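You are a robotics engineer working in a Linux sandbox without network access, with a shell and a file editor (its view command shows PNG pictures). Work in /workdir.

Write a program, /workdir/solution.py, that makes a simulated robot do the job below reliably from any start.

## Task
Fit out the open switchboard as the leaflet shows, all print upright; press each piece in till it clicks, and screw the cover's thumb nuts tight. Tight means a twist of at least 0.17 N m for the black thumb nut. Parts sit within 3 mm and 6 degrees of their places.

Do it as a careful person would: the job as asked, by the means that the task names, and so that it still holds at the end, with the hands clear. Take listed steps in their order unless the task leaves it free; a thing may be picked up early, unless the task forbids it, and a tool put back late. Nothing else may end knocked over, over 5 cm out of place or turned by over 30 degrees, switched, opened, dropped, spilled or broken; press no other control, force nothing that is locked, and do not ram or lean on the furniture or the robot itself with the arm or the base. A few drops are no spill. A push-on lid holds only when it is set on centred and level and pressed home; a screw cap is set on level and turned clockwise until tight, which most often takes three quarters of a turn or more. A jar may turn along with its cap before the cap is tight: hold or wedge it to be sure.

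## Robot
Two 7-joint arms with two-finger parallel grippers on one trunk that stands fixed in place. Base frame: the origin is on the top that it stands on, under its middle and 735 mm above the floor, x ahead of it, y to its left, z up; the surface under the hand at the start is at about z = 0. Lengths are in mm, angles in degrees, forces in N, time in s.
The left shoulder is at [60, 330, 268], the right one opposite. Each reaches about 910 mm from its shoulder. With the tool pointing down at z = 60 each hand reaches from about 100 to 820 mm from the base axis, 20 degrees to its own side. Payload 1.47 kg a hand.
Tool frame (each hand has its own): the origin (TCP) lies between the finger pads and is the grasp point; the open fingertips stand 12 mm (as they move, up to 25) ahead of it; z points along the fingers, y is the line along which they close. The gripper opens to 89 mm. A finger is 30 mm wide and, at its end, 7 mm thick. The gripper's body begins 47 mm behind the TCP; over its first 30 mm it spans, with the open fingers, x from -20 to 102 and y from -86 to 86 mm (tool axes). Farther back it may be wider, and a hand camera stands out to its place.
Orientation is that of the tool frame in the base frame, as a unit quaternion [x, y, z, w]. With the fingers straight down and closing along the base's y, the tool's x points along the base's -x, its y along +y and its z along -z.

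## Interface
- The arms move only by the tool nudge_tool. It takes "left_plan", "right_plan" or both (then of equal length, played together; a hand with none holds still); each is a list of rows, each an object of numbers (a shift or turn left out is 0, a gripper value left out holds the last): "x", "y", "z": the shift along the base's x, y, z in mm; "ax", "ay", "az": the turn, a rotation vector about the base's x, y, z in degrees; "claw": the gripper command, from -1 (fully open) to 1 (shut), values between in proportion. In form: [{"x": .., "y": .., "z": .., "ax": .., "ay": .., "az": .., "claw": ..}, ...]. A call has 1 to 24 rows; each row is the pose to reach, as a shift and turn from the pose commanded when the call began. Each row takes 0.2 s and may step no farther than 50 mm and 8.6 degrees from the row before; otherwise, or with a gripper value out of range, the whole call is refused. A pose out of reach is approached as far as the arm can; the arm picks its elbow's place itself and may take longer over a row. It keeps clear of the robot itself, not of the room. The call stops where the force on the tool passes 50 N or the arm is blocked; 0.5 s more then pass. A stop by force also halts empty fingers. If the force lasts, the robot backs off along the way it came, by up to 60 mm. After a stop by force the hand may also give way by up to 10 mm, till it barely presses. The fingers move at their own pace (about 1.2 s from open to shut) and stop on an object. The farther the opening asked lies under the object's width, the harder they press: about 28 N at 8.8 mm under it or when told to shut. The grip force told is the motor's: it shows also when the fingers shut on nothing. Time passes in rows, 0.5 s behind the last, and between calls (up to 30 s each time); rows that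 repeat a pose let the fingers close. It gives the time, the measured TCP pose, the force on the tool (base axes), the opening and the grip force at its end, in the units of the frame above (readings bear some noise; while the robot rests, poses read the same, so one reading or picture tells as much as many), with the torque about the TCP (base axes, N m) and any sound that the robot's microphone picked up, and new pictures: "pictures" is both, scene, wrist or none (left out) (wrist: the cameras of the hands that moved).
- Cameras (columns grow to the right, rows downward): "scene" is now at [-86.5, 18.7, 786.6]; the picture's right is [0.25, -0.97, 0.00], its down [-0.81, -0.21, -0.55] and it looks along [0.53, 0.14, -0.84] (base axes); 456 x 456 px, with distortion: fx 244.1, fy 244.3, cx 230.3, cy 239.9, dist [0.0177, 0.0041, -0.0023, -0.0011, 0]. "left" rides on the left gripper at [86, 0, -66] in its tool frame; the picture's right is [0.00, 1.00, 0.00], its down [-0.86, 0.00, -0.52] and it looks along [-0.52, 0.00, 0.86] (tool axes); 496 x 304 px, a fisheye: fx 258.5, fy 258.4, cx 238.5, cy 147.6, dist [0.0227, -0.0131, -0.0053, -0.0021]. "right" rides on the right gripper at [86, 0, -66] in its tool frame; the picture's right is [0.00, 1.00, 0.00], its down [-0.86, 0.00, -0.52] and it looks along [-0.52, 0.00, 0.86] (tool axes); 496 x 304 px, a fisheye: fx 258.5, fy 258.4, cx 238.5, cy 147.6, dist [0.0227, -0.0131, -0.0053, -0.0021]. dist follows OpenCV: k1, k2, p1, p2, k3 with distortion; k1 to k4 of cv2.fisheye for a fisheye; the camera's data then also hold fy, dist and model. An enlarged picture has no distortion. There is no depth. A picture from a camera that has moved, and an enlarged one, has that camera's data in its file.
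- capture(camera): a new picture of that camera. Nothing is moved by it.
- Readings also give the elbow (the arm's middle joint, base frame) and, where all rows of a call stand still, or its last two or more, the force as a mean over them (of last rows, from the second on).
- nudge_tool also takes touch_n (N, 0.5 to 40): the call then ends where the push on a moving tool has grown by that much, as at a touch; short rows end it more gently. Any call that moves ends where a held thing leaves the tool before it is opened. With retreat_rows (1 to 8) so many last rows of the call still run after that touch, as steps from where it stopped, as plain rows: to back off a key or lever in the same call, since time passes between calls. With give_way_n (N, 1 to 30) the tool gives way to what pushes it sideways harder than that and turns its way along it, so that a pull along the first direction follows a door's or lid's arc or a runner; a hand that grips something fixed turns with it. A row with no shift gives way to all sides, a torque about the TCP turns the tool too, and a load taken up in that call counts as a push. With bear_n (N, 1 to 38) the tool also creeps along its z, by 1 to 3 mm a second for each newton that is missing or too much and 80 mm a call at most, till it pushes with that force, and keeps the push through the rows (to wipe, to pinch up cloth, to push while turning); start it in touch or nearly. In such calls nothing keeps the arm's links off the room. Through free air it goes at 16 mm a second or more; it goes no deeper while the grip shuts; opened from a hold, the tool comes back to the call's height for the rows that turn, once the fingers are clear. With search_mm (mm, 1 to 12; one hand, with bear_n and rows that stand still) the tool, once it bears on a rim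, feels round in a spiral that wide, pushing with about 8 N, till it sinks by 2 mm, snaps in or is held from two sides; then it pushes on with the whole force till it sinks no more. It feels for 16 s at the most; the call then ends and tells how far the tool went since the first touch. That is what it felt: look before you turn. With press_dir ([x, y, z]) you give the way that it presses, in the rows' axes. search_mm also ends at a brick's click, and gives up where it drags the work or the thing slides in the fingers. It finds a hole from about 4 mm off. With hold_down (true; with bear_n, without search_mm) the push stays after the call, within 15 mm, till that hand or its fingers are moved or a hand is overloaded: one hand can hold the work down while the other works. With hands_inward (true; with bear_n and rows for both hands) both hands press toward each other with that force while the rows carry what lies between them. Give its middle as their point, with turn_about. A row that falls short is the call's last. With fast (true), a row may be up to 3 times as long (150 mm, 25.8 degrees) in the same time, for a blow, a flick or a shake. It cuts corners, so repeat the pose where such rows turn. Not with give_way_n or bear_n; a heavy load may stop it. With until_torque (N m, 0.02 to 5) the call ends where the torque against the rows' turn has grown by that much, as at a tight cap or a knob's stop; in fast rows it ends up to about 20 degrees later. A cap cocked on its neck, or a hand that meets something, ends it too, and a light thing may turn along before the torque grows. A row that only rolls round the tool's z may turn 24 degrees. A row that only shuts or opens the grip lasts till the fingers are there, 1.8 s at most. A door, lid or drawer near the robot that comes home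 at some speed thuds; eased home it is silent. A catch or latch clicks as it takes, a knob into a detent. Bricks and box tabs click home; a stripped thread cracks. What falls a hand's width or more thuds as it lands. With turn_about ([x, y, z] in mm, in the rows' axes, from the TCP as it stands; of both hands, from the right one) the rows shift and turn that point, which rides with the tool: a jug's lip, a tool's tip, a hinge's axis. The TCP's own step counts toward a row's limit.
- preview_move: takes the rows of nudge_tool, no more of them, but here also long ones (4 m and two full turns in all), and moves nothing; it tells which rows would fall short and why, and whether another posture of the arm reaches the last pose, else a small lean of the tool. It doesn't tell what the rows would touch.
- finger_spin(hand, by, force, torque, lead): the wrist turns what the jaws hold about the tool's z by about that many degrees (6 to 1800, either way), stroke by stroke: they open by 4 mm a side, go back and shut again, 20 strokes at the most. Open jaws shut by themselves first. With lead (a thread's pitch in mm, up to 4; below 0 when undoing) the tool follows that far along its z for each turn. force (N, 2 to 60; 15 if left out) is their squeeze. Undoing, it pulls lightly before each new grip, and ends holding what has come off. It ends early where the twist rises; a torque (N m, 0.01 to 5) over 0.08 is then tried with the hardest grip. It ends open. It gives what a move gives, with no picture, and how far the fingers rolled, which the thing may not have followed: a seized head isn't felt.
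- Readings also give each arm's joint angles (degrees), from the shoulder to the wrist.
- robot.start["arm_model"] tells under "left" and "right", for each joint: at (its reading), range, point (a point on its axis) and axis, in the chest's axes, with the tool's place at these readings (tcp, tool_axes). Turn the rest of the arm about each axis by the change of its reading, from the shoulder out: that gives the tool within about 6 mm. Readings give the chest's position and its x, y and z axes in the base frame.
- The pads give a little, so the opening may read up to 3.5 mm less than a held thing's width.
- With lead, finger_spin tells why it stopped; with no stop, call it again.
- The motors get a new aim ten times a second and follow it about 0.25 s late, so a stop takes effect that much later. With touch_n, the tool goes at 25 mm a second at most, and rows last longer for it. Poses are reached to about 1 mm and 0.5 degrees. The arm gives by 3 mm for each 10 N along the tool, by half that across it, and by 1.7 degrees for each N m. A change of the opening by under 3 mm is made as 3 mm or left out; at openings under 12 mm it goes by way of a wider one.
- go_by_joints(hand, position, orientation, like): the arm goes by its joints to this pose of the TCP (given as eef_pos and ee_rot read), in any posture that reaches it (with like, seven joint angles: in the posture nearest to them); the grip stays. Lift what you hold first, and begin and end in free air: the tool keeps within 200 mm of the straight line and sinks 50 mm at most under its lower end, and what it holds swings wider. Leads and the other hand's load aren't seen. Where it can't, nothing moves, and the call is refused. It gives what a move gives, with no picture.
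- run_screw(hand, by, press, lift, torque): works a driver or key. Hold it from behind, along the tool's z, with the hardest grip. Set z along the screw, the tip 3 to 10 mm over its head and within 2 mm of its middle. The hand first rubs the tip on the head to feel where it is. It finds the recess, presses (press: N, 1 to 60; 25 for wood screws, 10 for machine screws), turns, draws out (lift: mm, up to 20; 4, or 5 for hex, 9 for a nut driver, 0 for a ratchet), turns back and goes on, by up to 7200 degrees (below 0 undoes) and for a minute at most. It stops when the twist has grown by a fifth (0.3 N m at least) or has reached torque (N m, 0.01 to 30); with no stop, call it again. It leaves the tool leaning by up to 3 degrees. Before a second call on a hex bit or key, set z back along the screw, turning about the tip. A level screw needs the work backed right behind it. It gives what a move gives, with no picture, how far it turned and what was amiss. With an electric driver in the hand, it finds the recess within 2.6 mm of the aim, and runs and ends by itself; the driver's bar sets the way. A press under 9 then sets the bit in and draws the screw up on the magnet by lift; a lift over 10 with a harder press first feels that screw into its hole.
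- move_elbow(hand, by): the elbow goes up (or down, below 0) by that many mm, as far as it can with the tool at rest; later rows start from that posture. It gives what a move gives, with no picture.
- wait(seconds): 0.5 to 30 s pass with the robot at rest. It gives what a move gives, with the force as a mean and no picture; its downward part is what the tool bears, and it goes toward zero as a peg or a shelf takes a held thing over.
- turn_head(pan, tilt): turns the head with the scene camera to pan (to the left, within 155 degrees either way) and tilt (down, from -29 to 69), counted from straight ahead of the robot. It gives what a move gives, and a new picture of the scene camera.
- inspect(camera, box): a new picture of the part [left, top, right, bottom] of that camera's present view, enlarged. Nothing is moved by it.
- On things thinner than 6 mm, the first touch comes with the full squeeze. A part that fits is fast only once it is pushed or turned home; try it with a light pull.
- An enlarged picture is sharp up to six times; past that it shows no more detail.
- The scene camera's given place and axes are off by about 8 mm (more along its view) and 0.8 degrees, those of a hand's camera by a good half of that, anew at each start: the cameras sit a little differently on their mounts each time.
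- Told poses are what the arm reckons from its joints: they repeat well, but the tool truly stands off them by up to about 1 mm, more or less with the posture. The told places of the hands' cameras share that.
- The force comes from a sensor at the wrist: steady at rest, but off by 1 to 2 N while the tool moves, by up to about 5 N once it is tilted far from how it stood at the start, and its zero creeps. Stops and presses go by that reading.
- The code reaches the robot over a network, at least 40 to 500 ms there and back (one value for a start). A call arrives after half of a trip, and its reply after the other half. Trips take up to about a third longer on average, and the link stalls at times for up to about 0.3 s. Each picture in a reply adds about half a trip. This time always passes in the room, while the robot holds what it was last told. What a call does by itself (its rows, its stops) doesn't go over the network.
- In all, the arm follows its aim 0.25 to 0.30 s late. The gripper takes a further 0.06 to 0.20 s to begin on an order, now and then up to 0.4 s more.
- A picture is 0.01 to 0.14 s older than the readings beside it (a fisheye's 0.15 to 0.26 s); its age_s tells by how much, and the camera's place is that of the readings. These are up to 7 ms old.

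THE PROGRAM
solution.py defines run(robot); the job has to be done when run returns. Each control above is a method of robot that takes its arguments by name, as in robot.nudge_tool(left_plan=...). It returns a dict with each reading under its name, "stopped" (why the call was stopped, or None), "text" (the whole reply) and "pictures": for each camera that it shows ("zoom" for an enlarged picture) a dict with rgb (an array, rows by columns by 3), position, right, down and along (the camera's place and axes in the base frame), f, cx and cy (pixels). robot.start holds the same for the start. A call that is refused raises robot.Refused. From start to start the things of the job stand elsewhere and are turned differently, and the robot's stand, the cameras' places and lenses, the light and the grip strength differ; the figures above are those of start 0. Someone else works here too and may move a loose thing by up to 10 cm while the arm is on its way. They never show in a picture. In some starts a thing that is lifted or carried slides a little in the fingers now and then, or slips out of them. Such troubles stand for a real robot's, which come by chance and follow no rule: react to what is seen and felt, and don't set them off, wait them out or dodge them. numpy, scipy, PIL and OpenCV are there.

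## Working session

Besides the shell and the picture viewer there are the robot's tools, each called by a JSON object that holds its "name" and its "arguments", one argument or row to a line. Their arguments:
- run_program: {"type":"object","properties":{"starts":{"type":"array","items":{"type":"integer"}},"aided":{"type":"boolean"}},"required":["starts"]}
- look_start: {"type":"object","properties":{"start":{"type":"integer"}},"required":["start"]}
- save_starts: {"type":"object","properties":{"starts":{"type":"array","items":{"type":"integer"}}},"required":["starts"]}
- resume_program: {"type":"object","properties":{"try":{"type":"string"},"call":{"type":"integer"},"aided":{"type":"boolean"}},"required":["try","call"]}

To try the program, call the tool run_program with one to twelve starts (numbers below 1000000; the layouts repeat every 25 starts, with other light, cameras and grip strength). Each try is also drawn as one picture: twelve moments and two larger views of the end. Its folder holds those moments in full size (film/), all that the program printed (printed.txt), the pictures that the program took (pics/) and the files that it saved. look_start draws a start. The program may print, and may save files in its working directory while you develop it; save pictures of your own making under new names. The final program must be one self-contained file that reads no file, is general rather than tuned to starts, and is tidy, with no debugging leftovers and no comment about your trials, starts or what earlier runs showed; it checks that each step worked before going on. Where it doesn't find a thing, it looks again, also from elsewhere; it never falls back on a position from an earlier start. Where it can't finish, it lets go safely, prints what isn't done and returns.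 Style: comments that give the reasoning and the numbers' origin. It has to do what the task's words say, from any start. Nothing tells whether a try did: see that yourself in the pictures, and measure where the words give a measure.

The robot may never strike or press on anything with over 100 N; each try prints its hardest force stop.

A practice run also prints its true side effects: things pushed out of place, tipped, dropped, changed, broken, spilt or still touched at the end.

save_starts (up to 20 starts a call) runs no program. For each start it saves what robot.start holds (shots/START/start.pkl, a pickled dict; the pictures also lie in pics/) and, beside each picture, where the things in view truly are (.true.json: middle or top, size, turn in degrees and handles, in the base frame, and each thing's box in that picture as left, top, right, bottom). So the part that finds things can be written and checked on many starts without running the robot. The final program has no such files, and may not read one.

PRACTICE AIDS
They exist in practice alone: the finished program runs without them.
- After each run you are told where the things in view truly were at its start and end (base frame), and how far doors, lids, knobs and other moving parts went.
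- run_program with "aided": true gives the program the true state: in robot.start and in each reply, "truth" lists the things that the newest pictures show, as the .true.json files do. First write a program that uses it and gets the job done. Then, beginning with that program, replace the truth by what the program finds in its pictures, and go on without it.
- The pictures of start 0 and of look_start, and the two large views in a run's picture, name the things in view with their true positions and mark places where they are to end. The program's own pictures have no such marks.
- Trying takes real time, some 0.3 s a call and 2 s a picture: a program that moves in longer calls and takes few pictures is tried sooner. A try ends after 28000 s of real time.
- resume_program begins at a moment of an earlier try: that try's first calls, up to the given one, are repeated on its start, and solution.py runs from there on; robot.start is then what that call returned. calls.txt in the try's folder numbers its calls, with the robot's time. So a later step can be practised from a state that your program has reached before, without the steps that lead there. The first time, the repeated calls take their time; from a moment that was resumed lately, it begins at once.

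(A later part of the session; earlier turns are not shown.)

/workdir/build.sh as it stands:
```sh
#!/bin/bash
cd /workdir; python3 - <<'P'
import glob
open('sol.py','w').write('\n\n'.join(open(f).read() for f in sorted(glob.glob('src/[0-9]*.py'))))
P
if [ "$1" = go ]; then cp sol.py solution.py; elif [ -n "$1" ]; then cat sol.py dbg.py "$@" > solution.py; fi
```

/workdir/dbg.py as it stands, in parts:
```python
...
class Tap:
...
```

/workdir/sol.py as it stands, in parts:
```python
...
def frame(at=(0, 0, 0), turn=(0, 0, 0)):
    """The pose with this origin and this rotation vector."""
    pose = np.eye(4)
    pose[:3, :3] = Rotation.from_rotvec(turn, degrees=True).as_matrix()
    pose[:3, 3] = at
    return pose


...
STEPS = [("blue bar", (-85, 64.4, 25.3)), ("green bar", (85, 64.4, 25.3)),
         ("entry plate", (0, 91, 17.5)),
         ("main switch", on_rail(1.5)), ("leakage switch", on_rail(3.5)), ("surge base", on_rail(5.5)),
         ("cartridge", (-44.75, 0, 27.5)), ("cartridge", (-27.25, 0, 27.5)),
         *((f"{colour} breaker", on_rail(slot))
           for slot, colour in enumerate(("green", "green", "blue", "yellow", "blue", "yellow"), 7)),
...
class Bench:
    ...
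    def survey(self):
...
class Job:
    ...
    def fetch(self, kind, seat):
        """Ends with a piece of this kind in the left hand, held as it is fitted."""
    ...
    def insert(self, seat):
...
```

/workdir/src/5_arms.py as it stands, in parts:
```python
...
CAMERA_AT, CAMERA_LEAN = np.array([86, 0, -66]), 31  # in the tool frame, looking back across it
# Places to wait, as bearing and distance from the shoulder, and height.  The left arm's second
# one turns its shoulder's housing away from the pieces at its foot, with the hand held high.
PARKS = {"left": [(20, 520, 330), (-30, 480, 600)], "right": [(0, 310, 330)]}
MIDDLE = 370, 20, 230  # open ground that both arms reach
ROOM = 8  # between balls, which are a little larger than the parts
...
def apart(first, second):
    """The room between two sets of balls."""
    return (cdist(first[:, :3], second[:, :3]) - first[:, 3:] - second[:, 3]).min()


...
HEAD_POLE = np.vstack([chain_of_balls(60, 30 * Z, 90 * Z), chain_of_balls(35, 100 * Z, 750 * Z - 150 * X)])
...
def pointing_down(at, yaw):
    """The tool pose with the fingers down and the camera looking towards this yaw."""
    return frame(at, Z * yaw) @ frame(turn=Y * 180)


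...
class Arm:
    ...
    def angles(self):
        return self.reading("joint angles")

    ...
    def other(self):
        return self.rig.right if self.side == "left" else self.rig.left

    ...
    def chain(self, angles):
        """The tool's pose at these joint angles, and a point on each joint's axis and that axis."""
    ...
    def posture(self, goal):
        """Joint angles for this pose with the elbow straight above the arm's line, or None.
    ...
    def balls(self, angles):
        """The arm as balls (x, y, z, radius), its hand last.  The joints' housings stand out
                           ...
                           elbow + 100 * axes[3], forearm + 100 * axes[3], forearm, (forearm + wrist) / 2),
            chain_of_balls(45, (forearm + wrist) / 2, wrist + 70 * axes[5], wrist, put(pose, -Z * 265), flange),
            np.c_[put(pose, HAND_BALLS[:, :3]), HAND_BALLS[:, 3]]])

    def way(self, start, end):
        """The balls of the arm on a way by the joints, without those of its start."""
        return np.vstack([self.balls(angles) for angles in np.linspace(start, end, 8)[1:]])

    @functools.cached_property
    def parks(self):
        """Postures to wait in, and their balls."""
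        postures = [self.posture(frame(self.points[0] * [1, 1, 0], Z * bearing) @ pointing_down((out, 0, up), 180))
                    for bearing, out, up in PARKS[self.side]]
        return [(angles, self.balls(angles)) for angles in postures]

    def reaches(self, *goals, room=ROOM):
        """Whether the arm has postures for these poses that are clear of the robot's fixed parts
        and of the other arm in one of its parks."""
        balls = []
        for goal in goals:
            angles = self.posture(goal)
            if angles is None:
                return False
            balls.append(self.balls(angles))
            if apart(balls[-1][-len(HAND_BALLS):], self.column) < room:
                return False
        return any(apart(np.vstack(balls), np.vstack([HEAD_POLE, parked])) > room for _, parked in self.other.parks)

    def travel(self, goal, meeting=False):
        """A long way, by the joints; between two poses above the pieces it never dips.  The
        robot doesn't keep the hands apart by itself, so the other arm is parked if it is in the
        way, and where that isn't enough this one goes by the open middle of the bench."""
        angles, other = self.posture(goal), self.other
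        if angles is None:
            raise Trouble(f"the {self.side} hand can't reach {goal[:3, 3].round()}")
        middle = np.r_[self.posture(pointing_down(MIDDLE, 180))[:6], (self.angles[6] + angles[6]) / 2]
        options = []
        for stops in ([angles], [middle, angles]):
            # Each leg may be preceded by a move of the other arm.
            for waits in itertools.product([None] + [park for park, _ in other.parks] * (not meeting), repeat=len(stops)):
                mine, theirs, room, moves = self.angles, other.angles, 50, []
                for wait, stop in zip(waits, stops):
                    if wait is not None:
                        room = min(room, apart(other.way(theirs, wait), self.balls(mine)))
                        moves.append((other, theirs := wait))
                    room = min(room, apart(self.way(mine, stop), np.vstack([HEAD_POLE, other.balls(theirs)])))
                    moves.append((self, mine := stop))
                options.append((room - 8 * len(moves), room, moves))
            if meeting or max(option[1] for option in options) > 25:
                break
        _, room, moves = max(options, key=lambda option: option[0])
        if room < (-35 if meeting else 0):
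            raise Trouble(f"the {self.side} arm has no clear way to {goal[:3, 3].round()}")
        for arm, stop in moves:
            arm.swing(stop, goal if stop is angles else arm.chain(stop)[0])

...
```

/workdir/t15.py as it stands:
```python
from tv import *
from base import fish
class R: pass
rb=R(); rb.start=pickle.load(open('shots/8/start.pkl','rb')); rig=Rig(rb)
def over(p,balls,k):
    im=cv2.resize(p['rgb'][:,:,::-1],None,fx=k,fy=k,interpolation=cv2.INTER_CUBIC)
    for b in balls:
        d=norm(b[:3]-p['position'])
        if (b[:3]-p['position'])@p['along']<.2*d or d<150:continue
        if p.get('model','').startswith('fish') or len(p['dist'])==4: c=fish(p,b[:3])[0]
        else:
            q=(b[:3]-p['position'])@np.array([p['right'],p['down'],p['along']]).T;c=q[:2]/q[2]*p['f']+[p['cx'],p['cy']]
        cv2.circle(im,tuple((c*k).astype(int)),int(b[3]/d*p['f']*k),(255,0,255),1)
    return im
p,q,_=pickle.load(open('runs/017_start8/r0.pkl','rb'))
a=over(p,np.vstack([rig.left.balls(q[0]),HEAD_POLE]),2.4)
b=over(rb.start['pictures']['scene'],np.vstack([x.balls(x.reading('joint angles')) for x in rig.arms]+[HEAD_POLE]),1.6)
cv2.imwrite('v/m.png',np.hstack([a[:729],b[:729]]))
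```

View /workdir/v/m.png

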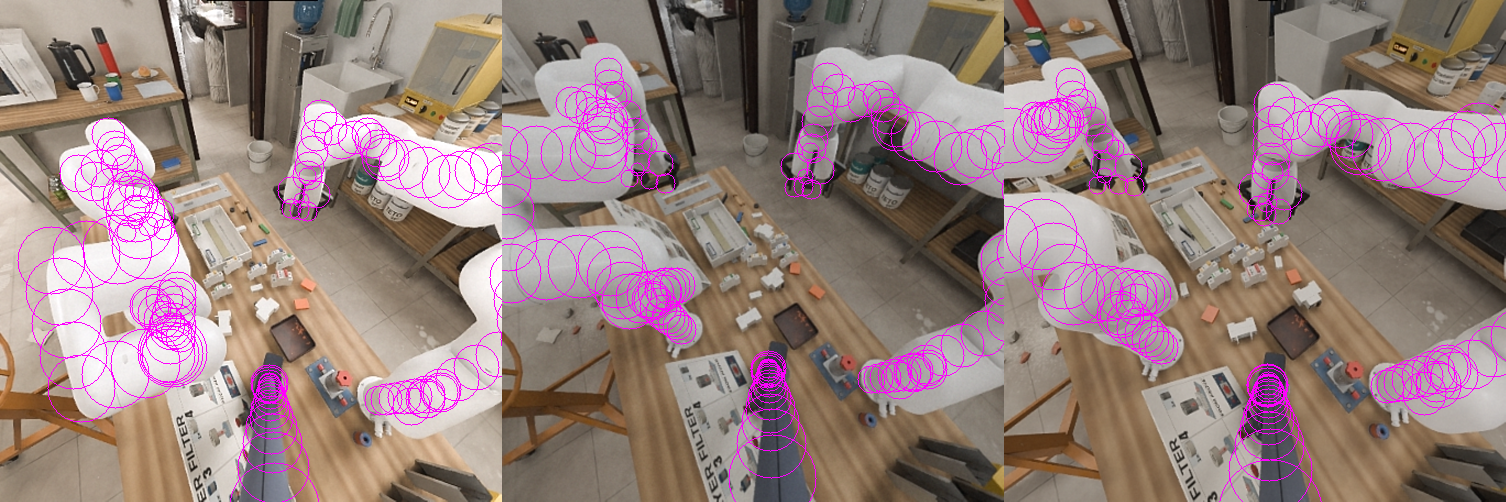

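```bash
cd /workdir && python3 - <<'E'
s=open('src/5_arms.py').read()
a=s.index('    @functools.cached_property\n    def parks'); b=s.index('    def reaches(')
s=s[:a]+'''    @functools.cached_property
    def parked(self):
        return [np.vstack([HEAD_POLE, self.balls(np.r_[park, 0])]) for park in PARKS[self.side]]

'''+s[b:]
s=s.replace("return any(apart(np.vstack(balls), np.vstack([HEAD_POLE, parked])) > room for _, parked in self.other.parks)","return any(apart(np.vstack(balls), parked) > room for parked in self.other.parked)")
s=s.replace("[None] + [park for park, _ in other.parks] * (not meeting)","[None] + parks * (not meeting)")
s=s.replace("        options = []\n        for stops","        parks, options = [np.r_[park, other.angles[6]] for park in PARKS[other.side]], []\n        for stops")
a=s.index('# Places to wait'); b=s.index('MIDDLE =')
s=s[:a]+'''# Postures to wait in (the first six joints).  The left arm's second one turns its shoulder's
# housing away from the pieces at its foot, with the hand held high.
PARKS = {"left": [(-20, -12, 0, 105, 0, 85), (30, -15, 0, 55, 0, 60)], "right": [(0, -38, 0, 130, 0, 85)]}
'''+s[b:]
open('src/5_arms.py','w').write(s)
E
./build.sh; python3 - <<'E'
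exec(open('/workdir/t15.py').read().split("p,q,_=")[0])
print([a.chain(np.r_[p,0])[0][:3,[3,2]].T for a in rig.arms for p in PARKS[a.side]],[a.posture(pointing_down(MIDDLE,180)) for a in rig.arms])
t=time.time()
for _ in range(100): rig.right.reaches(pointing_down((300,0,30),200))
print(time.time()-t)
E
python3 t14.py 0 2 3 7 8 11 | grep -v "fit left\|carry\[[34][0-9][0-9]\. *[0-9-]*\. *[0-9]*\.\] left"
```

```text
[array([[455.48, 474.38, 380.95],
       [  0.03,   0.01,  -1.  ]]), array([[399.47, 134.35, 908.74],
       [  0.85,  -0.49,  -0.17]]), array([[ 354.94, -329.87,  354.27],
       [   0.05,   -0.  ,   -1.  ]])] [array([ 45.03,  -5.79,   0.  , 123.05,   0.  ,  62.74,  45.  ]), array([ 48.46,  -0.38,   0.  , 117.13,   0.01,  63.25,  48.48])]
0.1082613468170166
== 0 9577 [12, 5]
green bar       fit right [542. 215.   6.] score 0.28 merit -0.29 w 64.0 71.0 0.2
cartridge       fit right [654. 145.   7.] score 0.43 merit -0.57 w 38.8 52.8 0.5
green breaker   carry[360.   0.   0.] right [292. 224.  37.] score 2.00 merit 1.00 w 17.6 31.6 0.5
yellow breaker  carry[380.  40.   0.] right [312. 314.  37.] score 1.90 merit 1.00 w 80.0 89 0.5
== 2 9523 [12, 5]
green breaker   carry[380.  40.   0.] right [256. 223.  37.] score 2.00 merit 1.00 w 17.6 31.6 0.1
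yellow breaker  carry[380.  40.   0.] right [260. 302.  37.] score 2.00 merit 1.00 w 17.6 31.6 0.1
== 3 9625 [12, 5]
blue bar        carry[271. -25.   6.] left [634. 294.   6.] score 0.52 merit -0.18 w 64.0 71.0 0.5
green bar       carry[289. -15.   6.] left [545. 244.   5.] score 0.95 merit 0.25 w 64.0 71.0 0.4
green breaker   carry[360.  20.   0.] right [267. 226.  37.] score 2.00 merit 1.00 w 17.6 31.6 0.1
blank           carry[380.  40.   0.] right [ 19. 140.  11.] score 1.61 merit 0.61 w 17.0 31.0 0.6
== 7 9692 [12, 5]
blue bar        carry[220. 111.   6.] left [686. 225.   6.] score 1.35 merit 0.35 w 64.0 78.0 0.4
green bar       carry[220. 111.   6.] left [595. 147.   5.] score 1.35 merit 0.35 w 64.0 78.0 0.4
cartridge       carry[255.  40.   7.] left [558. 190.   7.] score 1.61 merit 1.00 w 49.8 56.8 0.8
== 8 9667 [12, 5]
blue bar        fit right [550. 175.   5.] score 0.80 merit 0.25 w 64.0 71.0 0.2
green bar       carry[560. 171.   6.] left [636. 178.   5.] score 1.35 merit 0.35 w 64.0 78.0 0.3
green breaker   carry[380.  20.   0.] right [257. 245.  37.] score 2.00 merit 1.00 w 17.6 31.6 0.1
yellow breaker  carry[380.  20.   0.] right [298. 297.  37.] score 2.00 merit 1.00 w 17.6 31.6 0.5
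== 11 9723 [12, 5]
blue bar NONE [491. 182.   6.] 0.5
green bar NONE [565. 154.   5.] 0.4
cartridge       fit right [605. 236.   7.] score 0.49 merit -0.30 w 38.8 52.8 0.3
green breaker   carry[360.   0.   0.] right [284. 199.  37.] score 2.00 merit 1.00 w 17.6 31.6 0.1
blank           carry[380.  40.   0.] right [ 20. 138.  11.] score 1.61 merit 0.61 w 17.0 31.0 2.8
blank NONE [614. 542.   8.] 2.2
```

```bash
cd /workdir && sed -i 's/(30, -15, 0, 55, 0, 60)/(30, -12, 0, 68, 0, 115)/' src/5_arms.py && ./build.sh && python3 - <<'E'
exec(open('/workdir/t15.py').read().split("p,q,_=")[0])
print([a.chain(np.r_[p,0])[0][:3,[3,2]].T for a in rig.arms for p in PARKS[a.side]])
E
cat > x3.py <<'E'
def run(robot):
    robot = Tap(robot)
    job = Job(robot)
    try:
        job.bench.survey()
        for kind, at in (STEPS[14:] if os.getcwd()[-1] in '27' else STEPS[5:10] + STEPS[14:]):
            seat = job.bench.box @ frame(at)
            job.fetch(kind, seat)
            job.insert(seat)
    except Exception: traceback.print_exc(file=sys.stdout)
    print(' '*1500)
E
./build.sh x3.py
```

```text
[array([[455.48, 474.38, 380.95],
       [  0.03,   0.01,  -1.  ]]), array([[358.55, 157.93, 589.4 ],
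       [  0.14,  -0.08,  -0.99]]), array([[ 354.94, -329.87,  354.27],
       [   0.05,   -0.  ,   -1.  ]])]
```

{"name": "run_program", "arguments": {
  "starts": [0,8,2]
}}

```text
start 0: the program ran to its end; ended at 339 s after 173 calls; force stops 0; side effects: none; picture: runs/018_start0/film.png
truly, at the start (base frame, mm): grey front cover middle [738.0, 578.0, 11.0], turned 135.0 degrees; cable entry plate middle [647.0, 258.0, 17.0], turned 45.0 degrees; red main switch middle [291.0, 101.0, 18.0], turned -5.0 degrees; black leakage switch middle [301.0, -111.0, 18.0], turned 158.0 degrees; surge protector base middle [202.0, 191.0, 18.0], turned 71.0 degrees; orange surge cartridge middle [348.0, -18.0, 7.0], turned 65.0 degrees; orange surge cartridge middle [655.0, 147.0, 7.0], turned -105.0 degrees; green circuit breaker middle [456.0, 20.0, 38.0], turned 61.0 degrees; green circuit breaker middle [293.0, 225.0, 38.0], turned 40.0 degrees; blue circuit breaker middle [492.0, 52.0, 38.0], turned 47.0 degrees; yellow circuit breaker middle [398.0, 117.0, 38.0], turned 42.0 degrees; blue circuit breaker middle [380.0, 241.0, 38.0], turned 50.0 degrees; yellow circuit breaker middle [312.0, 314.0, 38.0], turned 32.0 degrees; blue neutral bar middle [497.0, 135.0, 5.0], turned 52.0 degrees; green earth bar middle [542.0, 215.0, 5.0], turned -171.0 degrees; black thumb nut middle [820.0, 369.0, 9.0], turned 63.0 degrees
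truly, at the end (base frame, mm): grey front cover middle [738.0, 578.0, 11.0], turned 135.0 degrees; cable entry plate middle [647.0, 258.0, 17.0], turned 45.0 degrees; red main switch middle [291.0, 101.0, 18.0], turned -5.0 degrees; black leakage switch middle [301.0, -111.0, 18.0], turned 158.0 degrees; surge protector base middle [483.0, 342.0, 35.0], turned 45.0 degrees; orange surge cartridge middle [477.0, 336.0, 56.0], turned 45.0 degrees; orange surge cartridge middle [489.0, 348.0, 56.0], turned -135.0 degrees; green circuit breaker middle [503.0, 361.0, 45.0], turned 44.0 degrees; green circuit breaker middle [389.0, 16.0, 38.0], turned 10.0 degrees; blue circuit breaker middle [492.0, 52.0, 38.0], turned 47.0 degrees; yellow circuit breaker middle [398.0, 117.0, 38.0], turned 42.0 degrees; blue circuit breaker middle [380.0, 241.0, 38.0], turned 50.0 degrees; yellow circuit breaker middle [312.0, 314.0, 38.0], turned 32.0 degrees; blue neutral bar middle [497.0, 135.0, 5.0], turned 52.0 degrees; green earth bar middle [542.0, 215.0, 5.0], turned -171.0 degrees; black thumb nut middle [820.0, 369.0, 9.0], turned 63.0 degrees
ob.fetch(kind, seat)
    ~~~~~~~~~^^^^^^^^^^^^
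  File "solution.py", line 1594, in g
    t = time.process_time(); r = f(self, *a, **k)
                                 ~^^^^^^^^^^^^^^^
  File "solution.py", line 1475, in fetch
    self.pick(max(filter(None, grasps), key=lambda grasp: grasp.score))
    ~~~~~~~~~^^^^^^^^^^^^^^^^^^^^^^^^^^^^^^^^^^^^^^^^^^^^^^^^^^^^^^^^^^
  File "solution.py", line 1594, in g
    t = time.process_time(); r = f(self, *a, **k)
                                 ~^^^^^^^^^^^^^^^
  File "solution.py", line 1427, in pick
    arm.move(raised(*piece.body) @ tool)
    ~~~~~~~~^^^^^^^^^^^^^^^^^^^^^^^^^^^^
  File "solution.py", line 989, in move
    self.check_arrival(goals[-1])
    ~~~~~~~~~~~~~~~~~~^^^^^^^^^^^
  File "solution.py", line 992, in check_arrival
    self.check_grip()
    ~~~~~~~~~~~~~~~^^
  File "solution.py", line 1002, in check_grip
    raise Trouble(f"the {piece.kind} has left the fingers")
<run_path>.Trouble: the green breaker has left the fingers

start 8: the program ran to its end; ended at 551 s after 316 calls; force stops 0; side effects: db way1 on the floor; picture: runs/018_start8/film.png
truly, at the start (base frame, mm): grey front cover middle [784.0, 589.0, 11.0], turned 135.0 degrees; cable entry plate middle [701.0, 272.0, 17.0], turned 34.0 degrees; red main switch middle [377.0, 39.0, 38.0], turned 25.0 degrees; black leakage switch middle [244.0, 73.0, 18.0], turned 68.0 degrees; surge protector base middle [145.0, 199.0, 18.0], turned -64.0 degrees; orange surge cartridge middle [302.0, -57.0, 7.0], turned -67.0 degrees; orange surge cartridge middle [393.0, -70.0, 7.0], turned -110.0 degrees; green circuit breaker middle [459.0, 40.0, 38.0], turned 44.0 degrees; green circuit breaker middle [258.0, 245.0, 38.0], turned 43.0 degrees; blue circuit breaker middle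 [478.0, 81.0, 38.0], turned 37.0 degrees; yellow circuit breaker middle [383.0, 244.0, 39.0], turned 52.0 degrees; blue circuit breaker middle [384.0, 141.0, 38.0], turned 44.0 degrees; yellow circuit breaker middle [299.0, 297.0, 38.0], turned 48.0 degrees; blue neutral bar middle [552.0, 176.0, 5.0], turned 128.0 degrees; green earth bar middle [638.0, 179.0, 5.0], turned -128.0 degrees; black thumb nut middle [423.0, 174.0, 9.0], turned -47.0 degrees
truly, at the end (base frame, mm): grey front cover middle [784.0, 589.0, 11.0], turned 135.0 degrees; cable entry plate middle [701.0, 272.0, 17.0], turned 34.0 degrees; red main switch middle [377.0, 39.0, 38.0], turned 25.0 degrees; black leakage switch middle [244.0, 73.0, 18.0], turned 68.0 degrees; surge protector base middle [483.0, 342.0, 35.0], turned -135.0 degrees; orange surge cartridge middle [489.0, 348.0, 56.0], turned 45.0 degrees; orange surge cartridge middle [477.0, 336.0, 56.0], turned 45.0 degrees; green circuit breaker middle [503.0, 361.0, 45.0], turned 45.0 degrees; green circuit breaker middle [908.0, -611.0, -697.0], turned 42.0 degrees; blue circuit breaker middle [478.0, 81.0, 38.0], turned 37.0 degrees; yellow circuit breaker middle [383.0, 244.0, 39.0], turned 52.0 degrees; blue circuit breaker middle [384.0, 141.0, 38.0], turned 44.0 degrees; yellow circuit breaker middle [299.0, 297.0, 38.0], turned 48.0 degrees; blue neutral bar middle [552.0, 176.0, 5.0], turned 128.0 degrees; green earth bar middle [638.0, 179.0, 5.0], turned -128.0 degrees; black thumb nut middle [423.0, 174.0, 9.0], turned -47.0 degrees
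reen breaker'] cover [783. 588.  11.] [0 0 1] 0.95; blue bar [552. 176.   4.] [0 1 0] 0.14; nut [715. 365.   8.] [0 0 1] 1.00; leakage switch [243.  73.  18.] [1 0 0] 0.59; blue breaker [478.  80.  37.] [0 0 1] 0.86; blank [602. 283.   9.] [1 0 0] 0.07; nut [422. 174.   8.] [0 0 1] 1.00; blue breaker [383. 141.  37.] [0 0 1] 1.24; yellow breaker [383. 244.  39.] [0 0 1] 2.90; yellow breaker [298. 297.  37.] [0 0 1] 1.95; entry plate [701. 272.  17.] [0 0 1] 1.00; blank [318. 125.   9.] [-1  0  0] 0.07; green bar [638. 179.   6.] [0 1 0] 0.05; main switch [376.  39.  37.] [0 0 1] 1.98
Traceback (most recent call last):
  File "solution.py", line 1632, in run
    job.fetch(kind, seat)
    ~~~~~~~~~^^^^^^^^^^^^
  File "solution.py", line 1594, in g
    t = time.process_time(); r = f(self, *a, **k)
                                 ~^^^^^^^^^^^^^^^
  File "solution.py", line 1489, in fetch
    raise Trouble(f"no way to take the {kind}")
<run_path>.Trouble: no way to take the green breaker

start 2: the program ran to its end; ended at 95 s after 46 calls; force stops 0; side effects: none; picture: runs/018_start2/film.png
truly, at the start (base frame, mm): grey front cover middle [770.0, 569.0, 11.0], turned 127.0 degrees; cable entry plate middle [730.0, 241.0, 17.0], turned -141.0 degrees; red main switch middle [305.0, 120.0, 38.0], turned 51.0 degrees; black leakage switch middle [338.0, -38.0, 18.0], turned -37.0 degrees; surge protector base middle [134.0, 181.0, 18.0], turned 120.0 degrees; orange surge cartridge middle [195.0, 123.0, 7.0], turned -132.0 degrees; orange surge cartridge middle [545.0, 150.0, 7.0], turned -49.0 degrees; green circuit breaker middle [458.0, 45.0, 38.0], turned 49.0 degrees; green circuit breaker middle [256.0, 223.0, 38.0], turned 54.0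 degrees; blue circuit breaker middle [479.0, 80.0, 38.0], turned 44.0 degrees; yellow circuit breaker middle [340.0, 170.0, 38.0], turned 49.0 degrees; blue circuit breaker middle [416.0, 166.0, 38.0], turned 42.0 degrees; yellow circuit breaker middle [260.0, 302.0, 38.0], turned 59.0 degrees; blue neutral bar middle [625.0, 242.0, 5.0], turned -141.0 degrees; green earth bar middle [417.0, -73.0, 5.0], turned -127.0 degrees; black thumb nut middle [545.0, 224.0, 9.0], turned -44.0 degrees
truly, at the end (base frame, mm): grey front cover middle [699.0, 543.0, 15.0], turned 134.0 degrees; cable entry plate middle [730.0, 241.0, 17.0], turned -141.0 degrees; red main switch middle [305.0, 120.0, 38.0], turned 51.0 degrees; black leakage switch middle [338.0, -38.0, 18.0], turned -37.0 degrees; surge protector base middle [134.0, 181.0, 18.0], turned 120.0 degrees; orange surge cartridge middle [195.0, 123.0, 7.0], turned -132.0 degrees; orange surge cartridge middle [545.0, 150.0, 7.0], turned -49.0 degrees; green circuit breaker middle [458.0, 45.0, 38.0], turned 49.0 degrees; green circuit breaker middle [256.0, 223.0, 38.0], turned 54.0 degrees; blue circuit breaker middle [479.0, 80.0, 38.0], turned 44.0 degrees; yellow circuit breaker middle [340.0, 170.0, 38.0], turned 49.0 degrees; blue circuit breaker middle [416.0, 166.0, 38.0], turned 42.0 degrees; yellow circuit breaker middle [260.0, 302.0, 38.0], turned 59.0 degrees; blue neutral bar middle [625.0, 242.0, 5.0], turned -141.0 degrees; green earth bar middle [417.0, -73.0, 5.0], turned -127.0 degrees; black thumb nut middle [545.0, 224.0, 9.0], turned -44.0 degrees
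g left the tool; the commanded pose is now the measured one 
Traceback (most recent call last):
  File "solution.py", line 1633, in run
    job.insert(seat)
    ~~~~~~~~~~^^^^^^
  File "solution.py", line 1594, in g
    t = time.process_time(); r = f(self, *a, **k)
                                 ~^^^^^^^^^^^^^^^
  File "solution.py", line 1495, in insert
    arm.travel(raised(piece.solid, seat) @ seat @ hold)
    ~~~~~~~~~~^^^^^^^^^^^^^^^^^^^^^^^^^^^^^^^^^^^^^^^^^
  File "solution.py", line 956, in travel
    arm.swing(stop, goal if stop is angles else arm.chain(stop)[0])
    ~~~~~~~~~^^^^^^^^^^^^^^^^^^^^^^^^^^^^^^^^^^^^^^^^^^^^^^^^^^^^^^
  File "solution.py", line 969, in swing
    self.check_arrival(goal)
    ~~~~~~~~~~~~~~~~~~^^^^^^
  File "solution.py", line 992, in check_arrival
    self.check_grip()
    ~~~~~~~~~~~~~~~^^
  File "solution.py", line 1002, in check_grip
    raise Trouble(f"the {piece.kind} has left the fingers")
<run_path>.Trouble: the cover has left the fingers
```

```bash
cd /workdir && ls && wc -l src/*.py
```

```text
base.py
boxfit.pkl
build.sh
cal.pkl
dbg.py
fitbox.py
fitbox2.py
fitcover.py
fitparts.py
fitparts2.py
geo.py
gm.py
kin.py
lab.pkl
lab.py
lay.py
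mont.py
mos.py
partfit.pkl
pics
pk.py
runs
sh.sh
shots
sol.py
solution.py
src
start0
survey.py
t10.py
t11.py
t12.py
t13.py
t14.py
t15.py
t2.py
t3.py
t4.py
t5.py
t6.py
t7.py
t8.py
t9.py
tab.py
tri.py
tv.py
v
x1.py
x2.py
x3.py
   53 src/1_frames.py
  188 src/2_shapes.py
  343 src/3_vision.py
  188 src/4_finding.py
  255 src/5_arms.py
  102 src/6_holds.py
  146 src/7_bench.py
  244 src/8_job.py
 1519 total
```

```bash
cd /workdir && cat src/1_frames.py src/2_shapes.py
```

```text
"""Fits out the switchboard as its leaflet shows.

Both hand cameras are calibrated on the switchboard itself, then every piece is found by
fitting its measured shape to the pictures.  The left hand fits all pieces from above.  A piece
that lies on its side is picked by the right hand and handed over; one that is out of reach or
hemmed in is first moved to a free spot.  Lengths are in mm, angles in degrees, forces in N.
"""
import collections
import functools
import itertools

import cv2
import numpy as np
from numpy.linalg import inv, norm
from scipy.optimize import least_squares
from scipy.spatial.distance import cdist
from scipy.spatial.transform import Rotation

# ---------------------------------------------------------------------------------------------
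# Frames: a pose is a 4 x 4 matrix.
# ---------------------------------------------------------------------------------------------
AXES = X, Y, Z = np.eye(3)


def frame(at=(0, 0, 0), turn=(0, 0, 0)):
    """The pose with this origin and this rotation vector."""
    pose = np.eye(4)
    pose[:3, :3] = Rotation.from_rotvec(turn, degrees=True).as_matrix()
    pose[:3, 3] = at
    return pose


def from_axes(at, x, y, z):
    return np.vstack([np.column_stack([x, y, z, at]), [0, 0, 0, 1]]).astype(float)


def put(pose, points):
    """Points of the pose's own frame, in the outer frame."""
    return np.asarray(points) @ pose[:3, :3].T + pose[:3, 3]


def turned(pose, about, turn):
    """The pose turned about a point; point and rotation vector are in the outer frame."""
    return frame(about, turn) @ frame(-np.asarray(about)) @ pose


def turn_between(a, b):
    """The rotation vector, in the outer frame, that takes pose a to pose b."""
    return Rotation.from_matrix(b[:3, :3] @ a[:3, :3].T).as_rotvec(degrees=True)


def unit(v):
    return v / (norm(v, axis=-1, keepdims=True) + 1e-9)
# ---------------------------------------------------------------------------------------------
# Shapes.  All sizes are measured from enlarged pictures, to about 0.2 mm.
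# ---------------------------------------------------------------------------------------------
COLOURS = WOOD, WHITE, DARK, ORANGE, RED, YELLOW, GREEN, BLUE, KHAKI, RUST, METAL = range(11)


class Solid:
    """A shape made of blocks (colour, x0, x1, y0, y1, z0, z1), with an eighth entry for the
    axis of a round one.  A later block paints over an earlier one, which makes labels."""

    def __init__(self, blocks, step=3.0):
        spans = np.array([block[1:7] for block in blocks], float).reshape(-1, 3, 2)
        self.mid, self.half = spans.mean(2), np.ptp(spans, axis=2) / 2
        self.paint = np.array([block[0] for block in blocks])
        self.radial = np.array([1 - AXES[b[7]] if len(b) > 7 else 0 * X for b in blocks])
        self.low, self.high = spans.min((0, 2)), spans.max((0, 2))
        self.centre, self.radius = (self.low + self.high) / 2, norm(self.high - self.low) / 2
        self.step = step

    def block_at(self, points):
        """The index of the last block that holds each point, or -1."""
        q = (points[:, None] - self.mid) / self.half
        inside = (abs(q) < 1).all(2) & (norm(q * self.radial, axis=2) < 1)
        return np.where(inside, np.arange(len(self.mid)), -1).max(1)

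    def _grid(self, block, fixed):
        """Points on a block with the given axes held at +-1, and the normals of those faces."""
        counts = np.ceil(2 * self.half[block] / self.step).astype(int)
        ticks = [[fixed[a]] if a in fixed else (np.arange(n) + .5) / n * 2 - 1
                 for a, n in enumerate(counts)]
        q = np.array(list(itertools.product(*ticks)), float)
        radial = self.radial[block]
        outward = unit(q * radial)
        q = q * (1 - radial) + outward * abs(q * radial).max(1, keepdims=True)
        normals = [outward if radial[a] else np.tile(AXES[a] * side, (len(q), 1))
                   for a, side in fixed.items()]
        return self.mid[block] + q * self.half[block], normals

    def faces(self):
        """Points on the outer faces: position, normal, colour and the area each stands for."""
        found = []
        for block, axis, side in itertools.product(range(len(self.mid)), range(3), (-1, 1)):
            p, (n,) = self._grid(block, {axis: side})
            area = 4 * self.half[block].prod() / self.half[block, axis] / len(p)
            bare = (self.block_at(p + .02 * n) < 0) & (self.block_at(p - .02 * n) == block)
            found.append(np.c_[p, n, np.tile([self.paint[block], area], (len(p), 1))][bare])
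        found = np.vstack(found)
        return found[:, :3], found[:, 3:6], found[:, 6].astype(int), found[:, 7]

    def edges(self):
        """Points on creases and colour borders: position and the two faces' normals."""
        found = []
        for block, a in itertools.product(range(len(self.mid)), range(3)):
            b = (a + 1) % 3
            if self.half[block, (a + 2) % 3] < .7 or self.radial[block, [a, b]].all():
                continue
            for sa, sb in itertools.product((-1, 1), repeat=2):
                p, (n, m) = self._grid(block, {a: sa, b: sb})
                around = np.array([self.block_at(p + .02 * (i * n + j * m))
                                   for i, j in ((-1, -1), (-1, 1), (1, -1), (1, 1))])
                around = np.sort(np.where(around < 0, -1, self.paint[around]), 0)
                filled = (around >= 0).sum(0)
                shows = (filled % 2 == 1) | (filled == 2) & (around[2] != around[3])
                # Only a ridge is seen from where one of its own faces is; the ray test
                # decides for the others.
                found.append(np.c_[p, n, m, filled == 1][shows])
        found = np.vstack(found)
        return found[:, :3], found[:, 3:6], found[:, 6:9], found[:, 9] > 0

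    def skin(self):
        return np.vstack([self.faces[0], self.edges[0]])

    def hides(self, points, eye):
        """Whether the solid lies between each point and the eye (both in its own frame)."""
        ray = (eye - points).astype(np.float32)
        start = (points + .4 * unit(ray)).astype(np.float32)
        half = self.half * (1 - .3 * self.radial)  # the square inside a round block
        enter, leave = 0., 1 - 30 / norm(ray, axis=1)[:, None]  # not the camera's own housing
        for a in range(3):
            pace = 1 / (ray[:, a, None] + 1e-6)
            middle = (self.mid[:, a].astype(np.float32) - start[:, a, None]) * pace
            spread = half[:, a].astype(np.float32) * abs(pace)
            enter, leave = np.maximum(enter, middle - spread), np.minimum(leave, middle + spread)
        return (enter < leave).any(1)

    def distance(self, points):
        """How far each point (in its own frame) is from the blocks; below 0 inside."""
        out = abs(points[:, None] - self.mid) - self.half
        return (norm(np.maximum(out, 0), axis=2) + np.minimum(out.max(2), 0)).min(1)


def rod(colour, x, y, radius, z0, z1):
    return colour, x - radius, x + radius, y - radius, y + radius, z0, z1, 2


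def module_body(half):
    """A rail module up to its shoulders.  The frames of all pieces have x along the rail, y
    towards the box's back wall and z up from their underside."""
    poles = (0,) if half < 10 else (-9, 9)
    return ([(WHITE, -half, half, -40, 40, 6, 44)]
            + [(WHITE, -half, half, 18 * s, 40 * s, 0, 6) for s in (-1, 1)]
            + [rod(METAL, x, y, 4, 43.7, 44) for x in poles for y in (-31, 31)])


def switch(half, colour):
    return Solid(module_body(half) + [
        (WHITE, -half, half, -22.4, 22.4, 44, 66),
        (colour, .7 - half, half - .7, 16.6, 21.7, 65.7, 66),
        (colour, 2.4 - half, half - 2.4, -16.7, -7.3, 66, 74.5)])


def surge_base():
    walls = [(WHITE, x0, x1, -20, 20, 22, 44) for x0, x1 in ((-17.8, -16), (-1.5, 1.5), (16, 17.8))]
    ends = [(WHITE, -17.8, 17.8, y0 * s, y1 * s, 22, top)
            for s in (-1, 1) for y0, y1, top in ((20, 40, 44), (20, 22.5, 56))]
    return Solid([(WHITE, -17.8, 17.8, -40, 40, 6, 22)] + walls + ends + module_body(17.8)[1:]
                 + [(ORANGE, -10, 10, -40, -39.7, 29, 39)])


def terminal_bar(colour):
    return Solid([(colour, -32, 32, -5.5, 5.5, 0, 16.2), (METAL, -29.8, 29.8, -3.2, 3.2, 16.2, 21.1)])


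STUDS = (-146.3, 45.6), (146.3, 45.6)
BOX_TOP, RAIL_TOP = 52.1, 11.5
SHAPES = {
    "blue bar": terminal_bar(BLUE),
    "green bar": terminal_bar(GREEN),
    "entry plate": Solid([(DARK, -40, 40, -2, 2, 0, 34.3)]
                         + [(DARK, x - 8, x + 8, -4.5, 4.5, 9.2, 25.2, 1) for x in (-21, 0, 21)], step=2),
    "main switch": switch(17.8, RED),
    "leakage switch": switch(17.8, DARK),
    "surge base": surge_base(),
    "cartridge": Solid([(ORANGE, -6.9, 6.9, -19.4, 19.4, 0, 49.8),
                        (GREEN, -4, 4, -5, 5, 49.5, 49.8)]),
    "green breaker": switch(8.8, GREEN),
    "blue breaker": switch(8.8, BLUE),
    "yellow breaker": switch(8.8, YELLOW),
    "cover": Solid([(WHITE, -162, 162, 23.5 * s, 93 * s, 0, 3) for s in (-1, 1)]
                   + [(WHITE, 128.5 * s, 162 * s, -23.5, 23.5, 0, 3) for s in (-1, 1)]
                   + [(WHITE, 45 * s, 95 * s, 56.5 * s, 63.5 * s, 3, 22) for s in (-1, 1)]
                   + [rod(METAL, x, y, 3.75, 2.7, 3) for x, y in STUDS]
                   + [rod(YELLOW, 110, -72, 7, 2.7, 3)], step=5),
    "nut": Solid([rod(DARK, 0, 0, 12.5, 0, 17)], step=2),
    "blank": Solid([(WHITE, -8.5, 8.5, -22.4, 22.4, 0, 23), (WHITE, -8.5, 8.5, -26.3, 26.3, 8, 10)],
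                   step=2),
}
BOX = Solid(
    [(WHITE, -162, 162, -93, 93, 0, 4), (WHITE, -162, 162, -93, -89, 4, BOX_TOP),
     (WHITE, -41, 41, 89, 93, 4, 17.5), (KHAKI, -127, 127, -17.5, 17.5, 4, RAIL_TOP)]
    + [block for s, colour in ((-1, BLUE), (1, GREEN)) for block in (
        (WHITE, 158 * s, 162 * s, -89, 89, 4, BOX_TOP),              # end wall
        (WHITE, 41 * s, 162 * s, 89, 93, 4, BOX_TOP),                # back wall beside the slot
        (WHITE, 35 * s, 46 * s, 93.6, 96.8, 17.5, BOX_TOP),          # the slot's guides
        (WHITE, 35 * s, 46 * s, 85.4, 88.5, 17.5, BOX_TOP),
        (WHITE, 127 * s, 133 * s, -20, 20, 4, 26.5),                 # the rail's end stop
        (WHITE, 49.6 * s, 120.5 * s, 55.7, 73.1, 4, 25.2),           # the bar's holder and its rim
        (colour, 49.6 * s, 120.5 * s, 55.7, 58, 25.2, 31.3),
        (colour, 49.6 * s, 120.5 * s, 70.8, 73.1, 25.2, 31.3),
        (colour, 49.6 * s, 52 * s, 58, 70.8, 25.2, 31.3),
        (colour, 118.1 * s, 120.5 * s, 58, 70.8, 25.2, 31.3),
        rod(WHITE, 146.3 * s, 45.6, 6.5, 4, BOX_TOP),                # post and stud
        rod(METAL, 146.3 * s, 45.6, 3, BOX_TOP, 65.5),
        (METAL, 162 * s, 184 * s, -11, 11, 0, 3))],                  # the tab it is screwed down by
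    step=5)


def fingertip(opening):
    """How far the fingertips stand ahead of the TCP: they swing on an arc as they close."""
    return 25 - .0029 * (opening - 22) ** 2


@functools.lru_cache(None)
def gripper(opening, sweep=0):
    """The hand in its tool frame, drawn out backwards by the way it comes along z."""
    inner, tip = opening / 2, fingertip(opening)
    blocks = [(-22, 28, -54, 54, -150, -47), (-53, 0, -18, 18, -118, -79),  # body, its rear box
              (28, 109, -14, 14, -98, -63), (-45, 45, -45, 45, -250, -150)]  # camera, wrist
    for s in (-1, 1):
        blocks += [(-15, 15, s * inner, s * (inner + 7), tip - 39, tip),             # pad
                   (-8, 8, s * (inner + 7), s * (inner + 13), tip - 43, tip - 7),    # its backing
                   (-12, 12, s * inner, s * (inner + 18), tip - 50, tip - 36),       # knuckle
                   (-12, 12, s * max(inner - 10, 0), s * (inner + 35), -70, tip - 47),  # links
                   (-12, 12, 0, s * max(55, inner + 45), -90, tip - 58)]
    return Solid([(DARK, *b[:4], b[4] - sweep, b[5]) for b in blocks], step=6)
```

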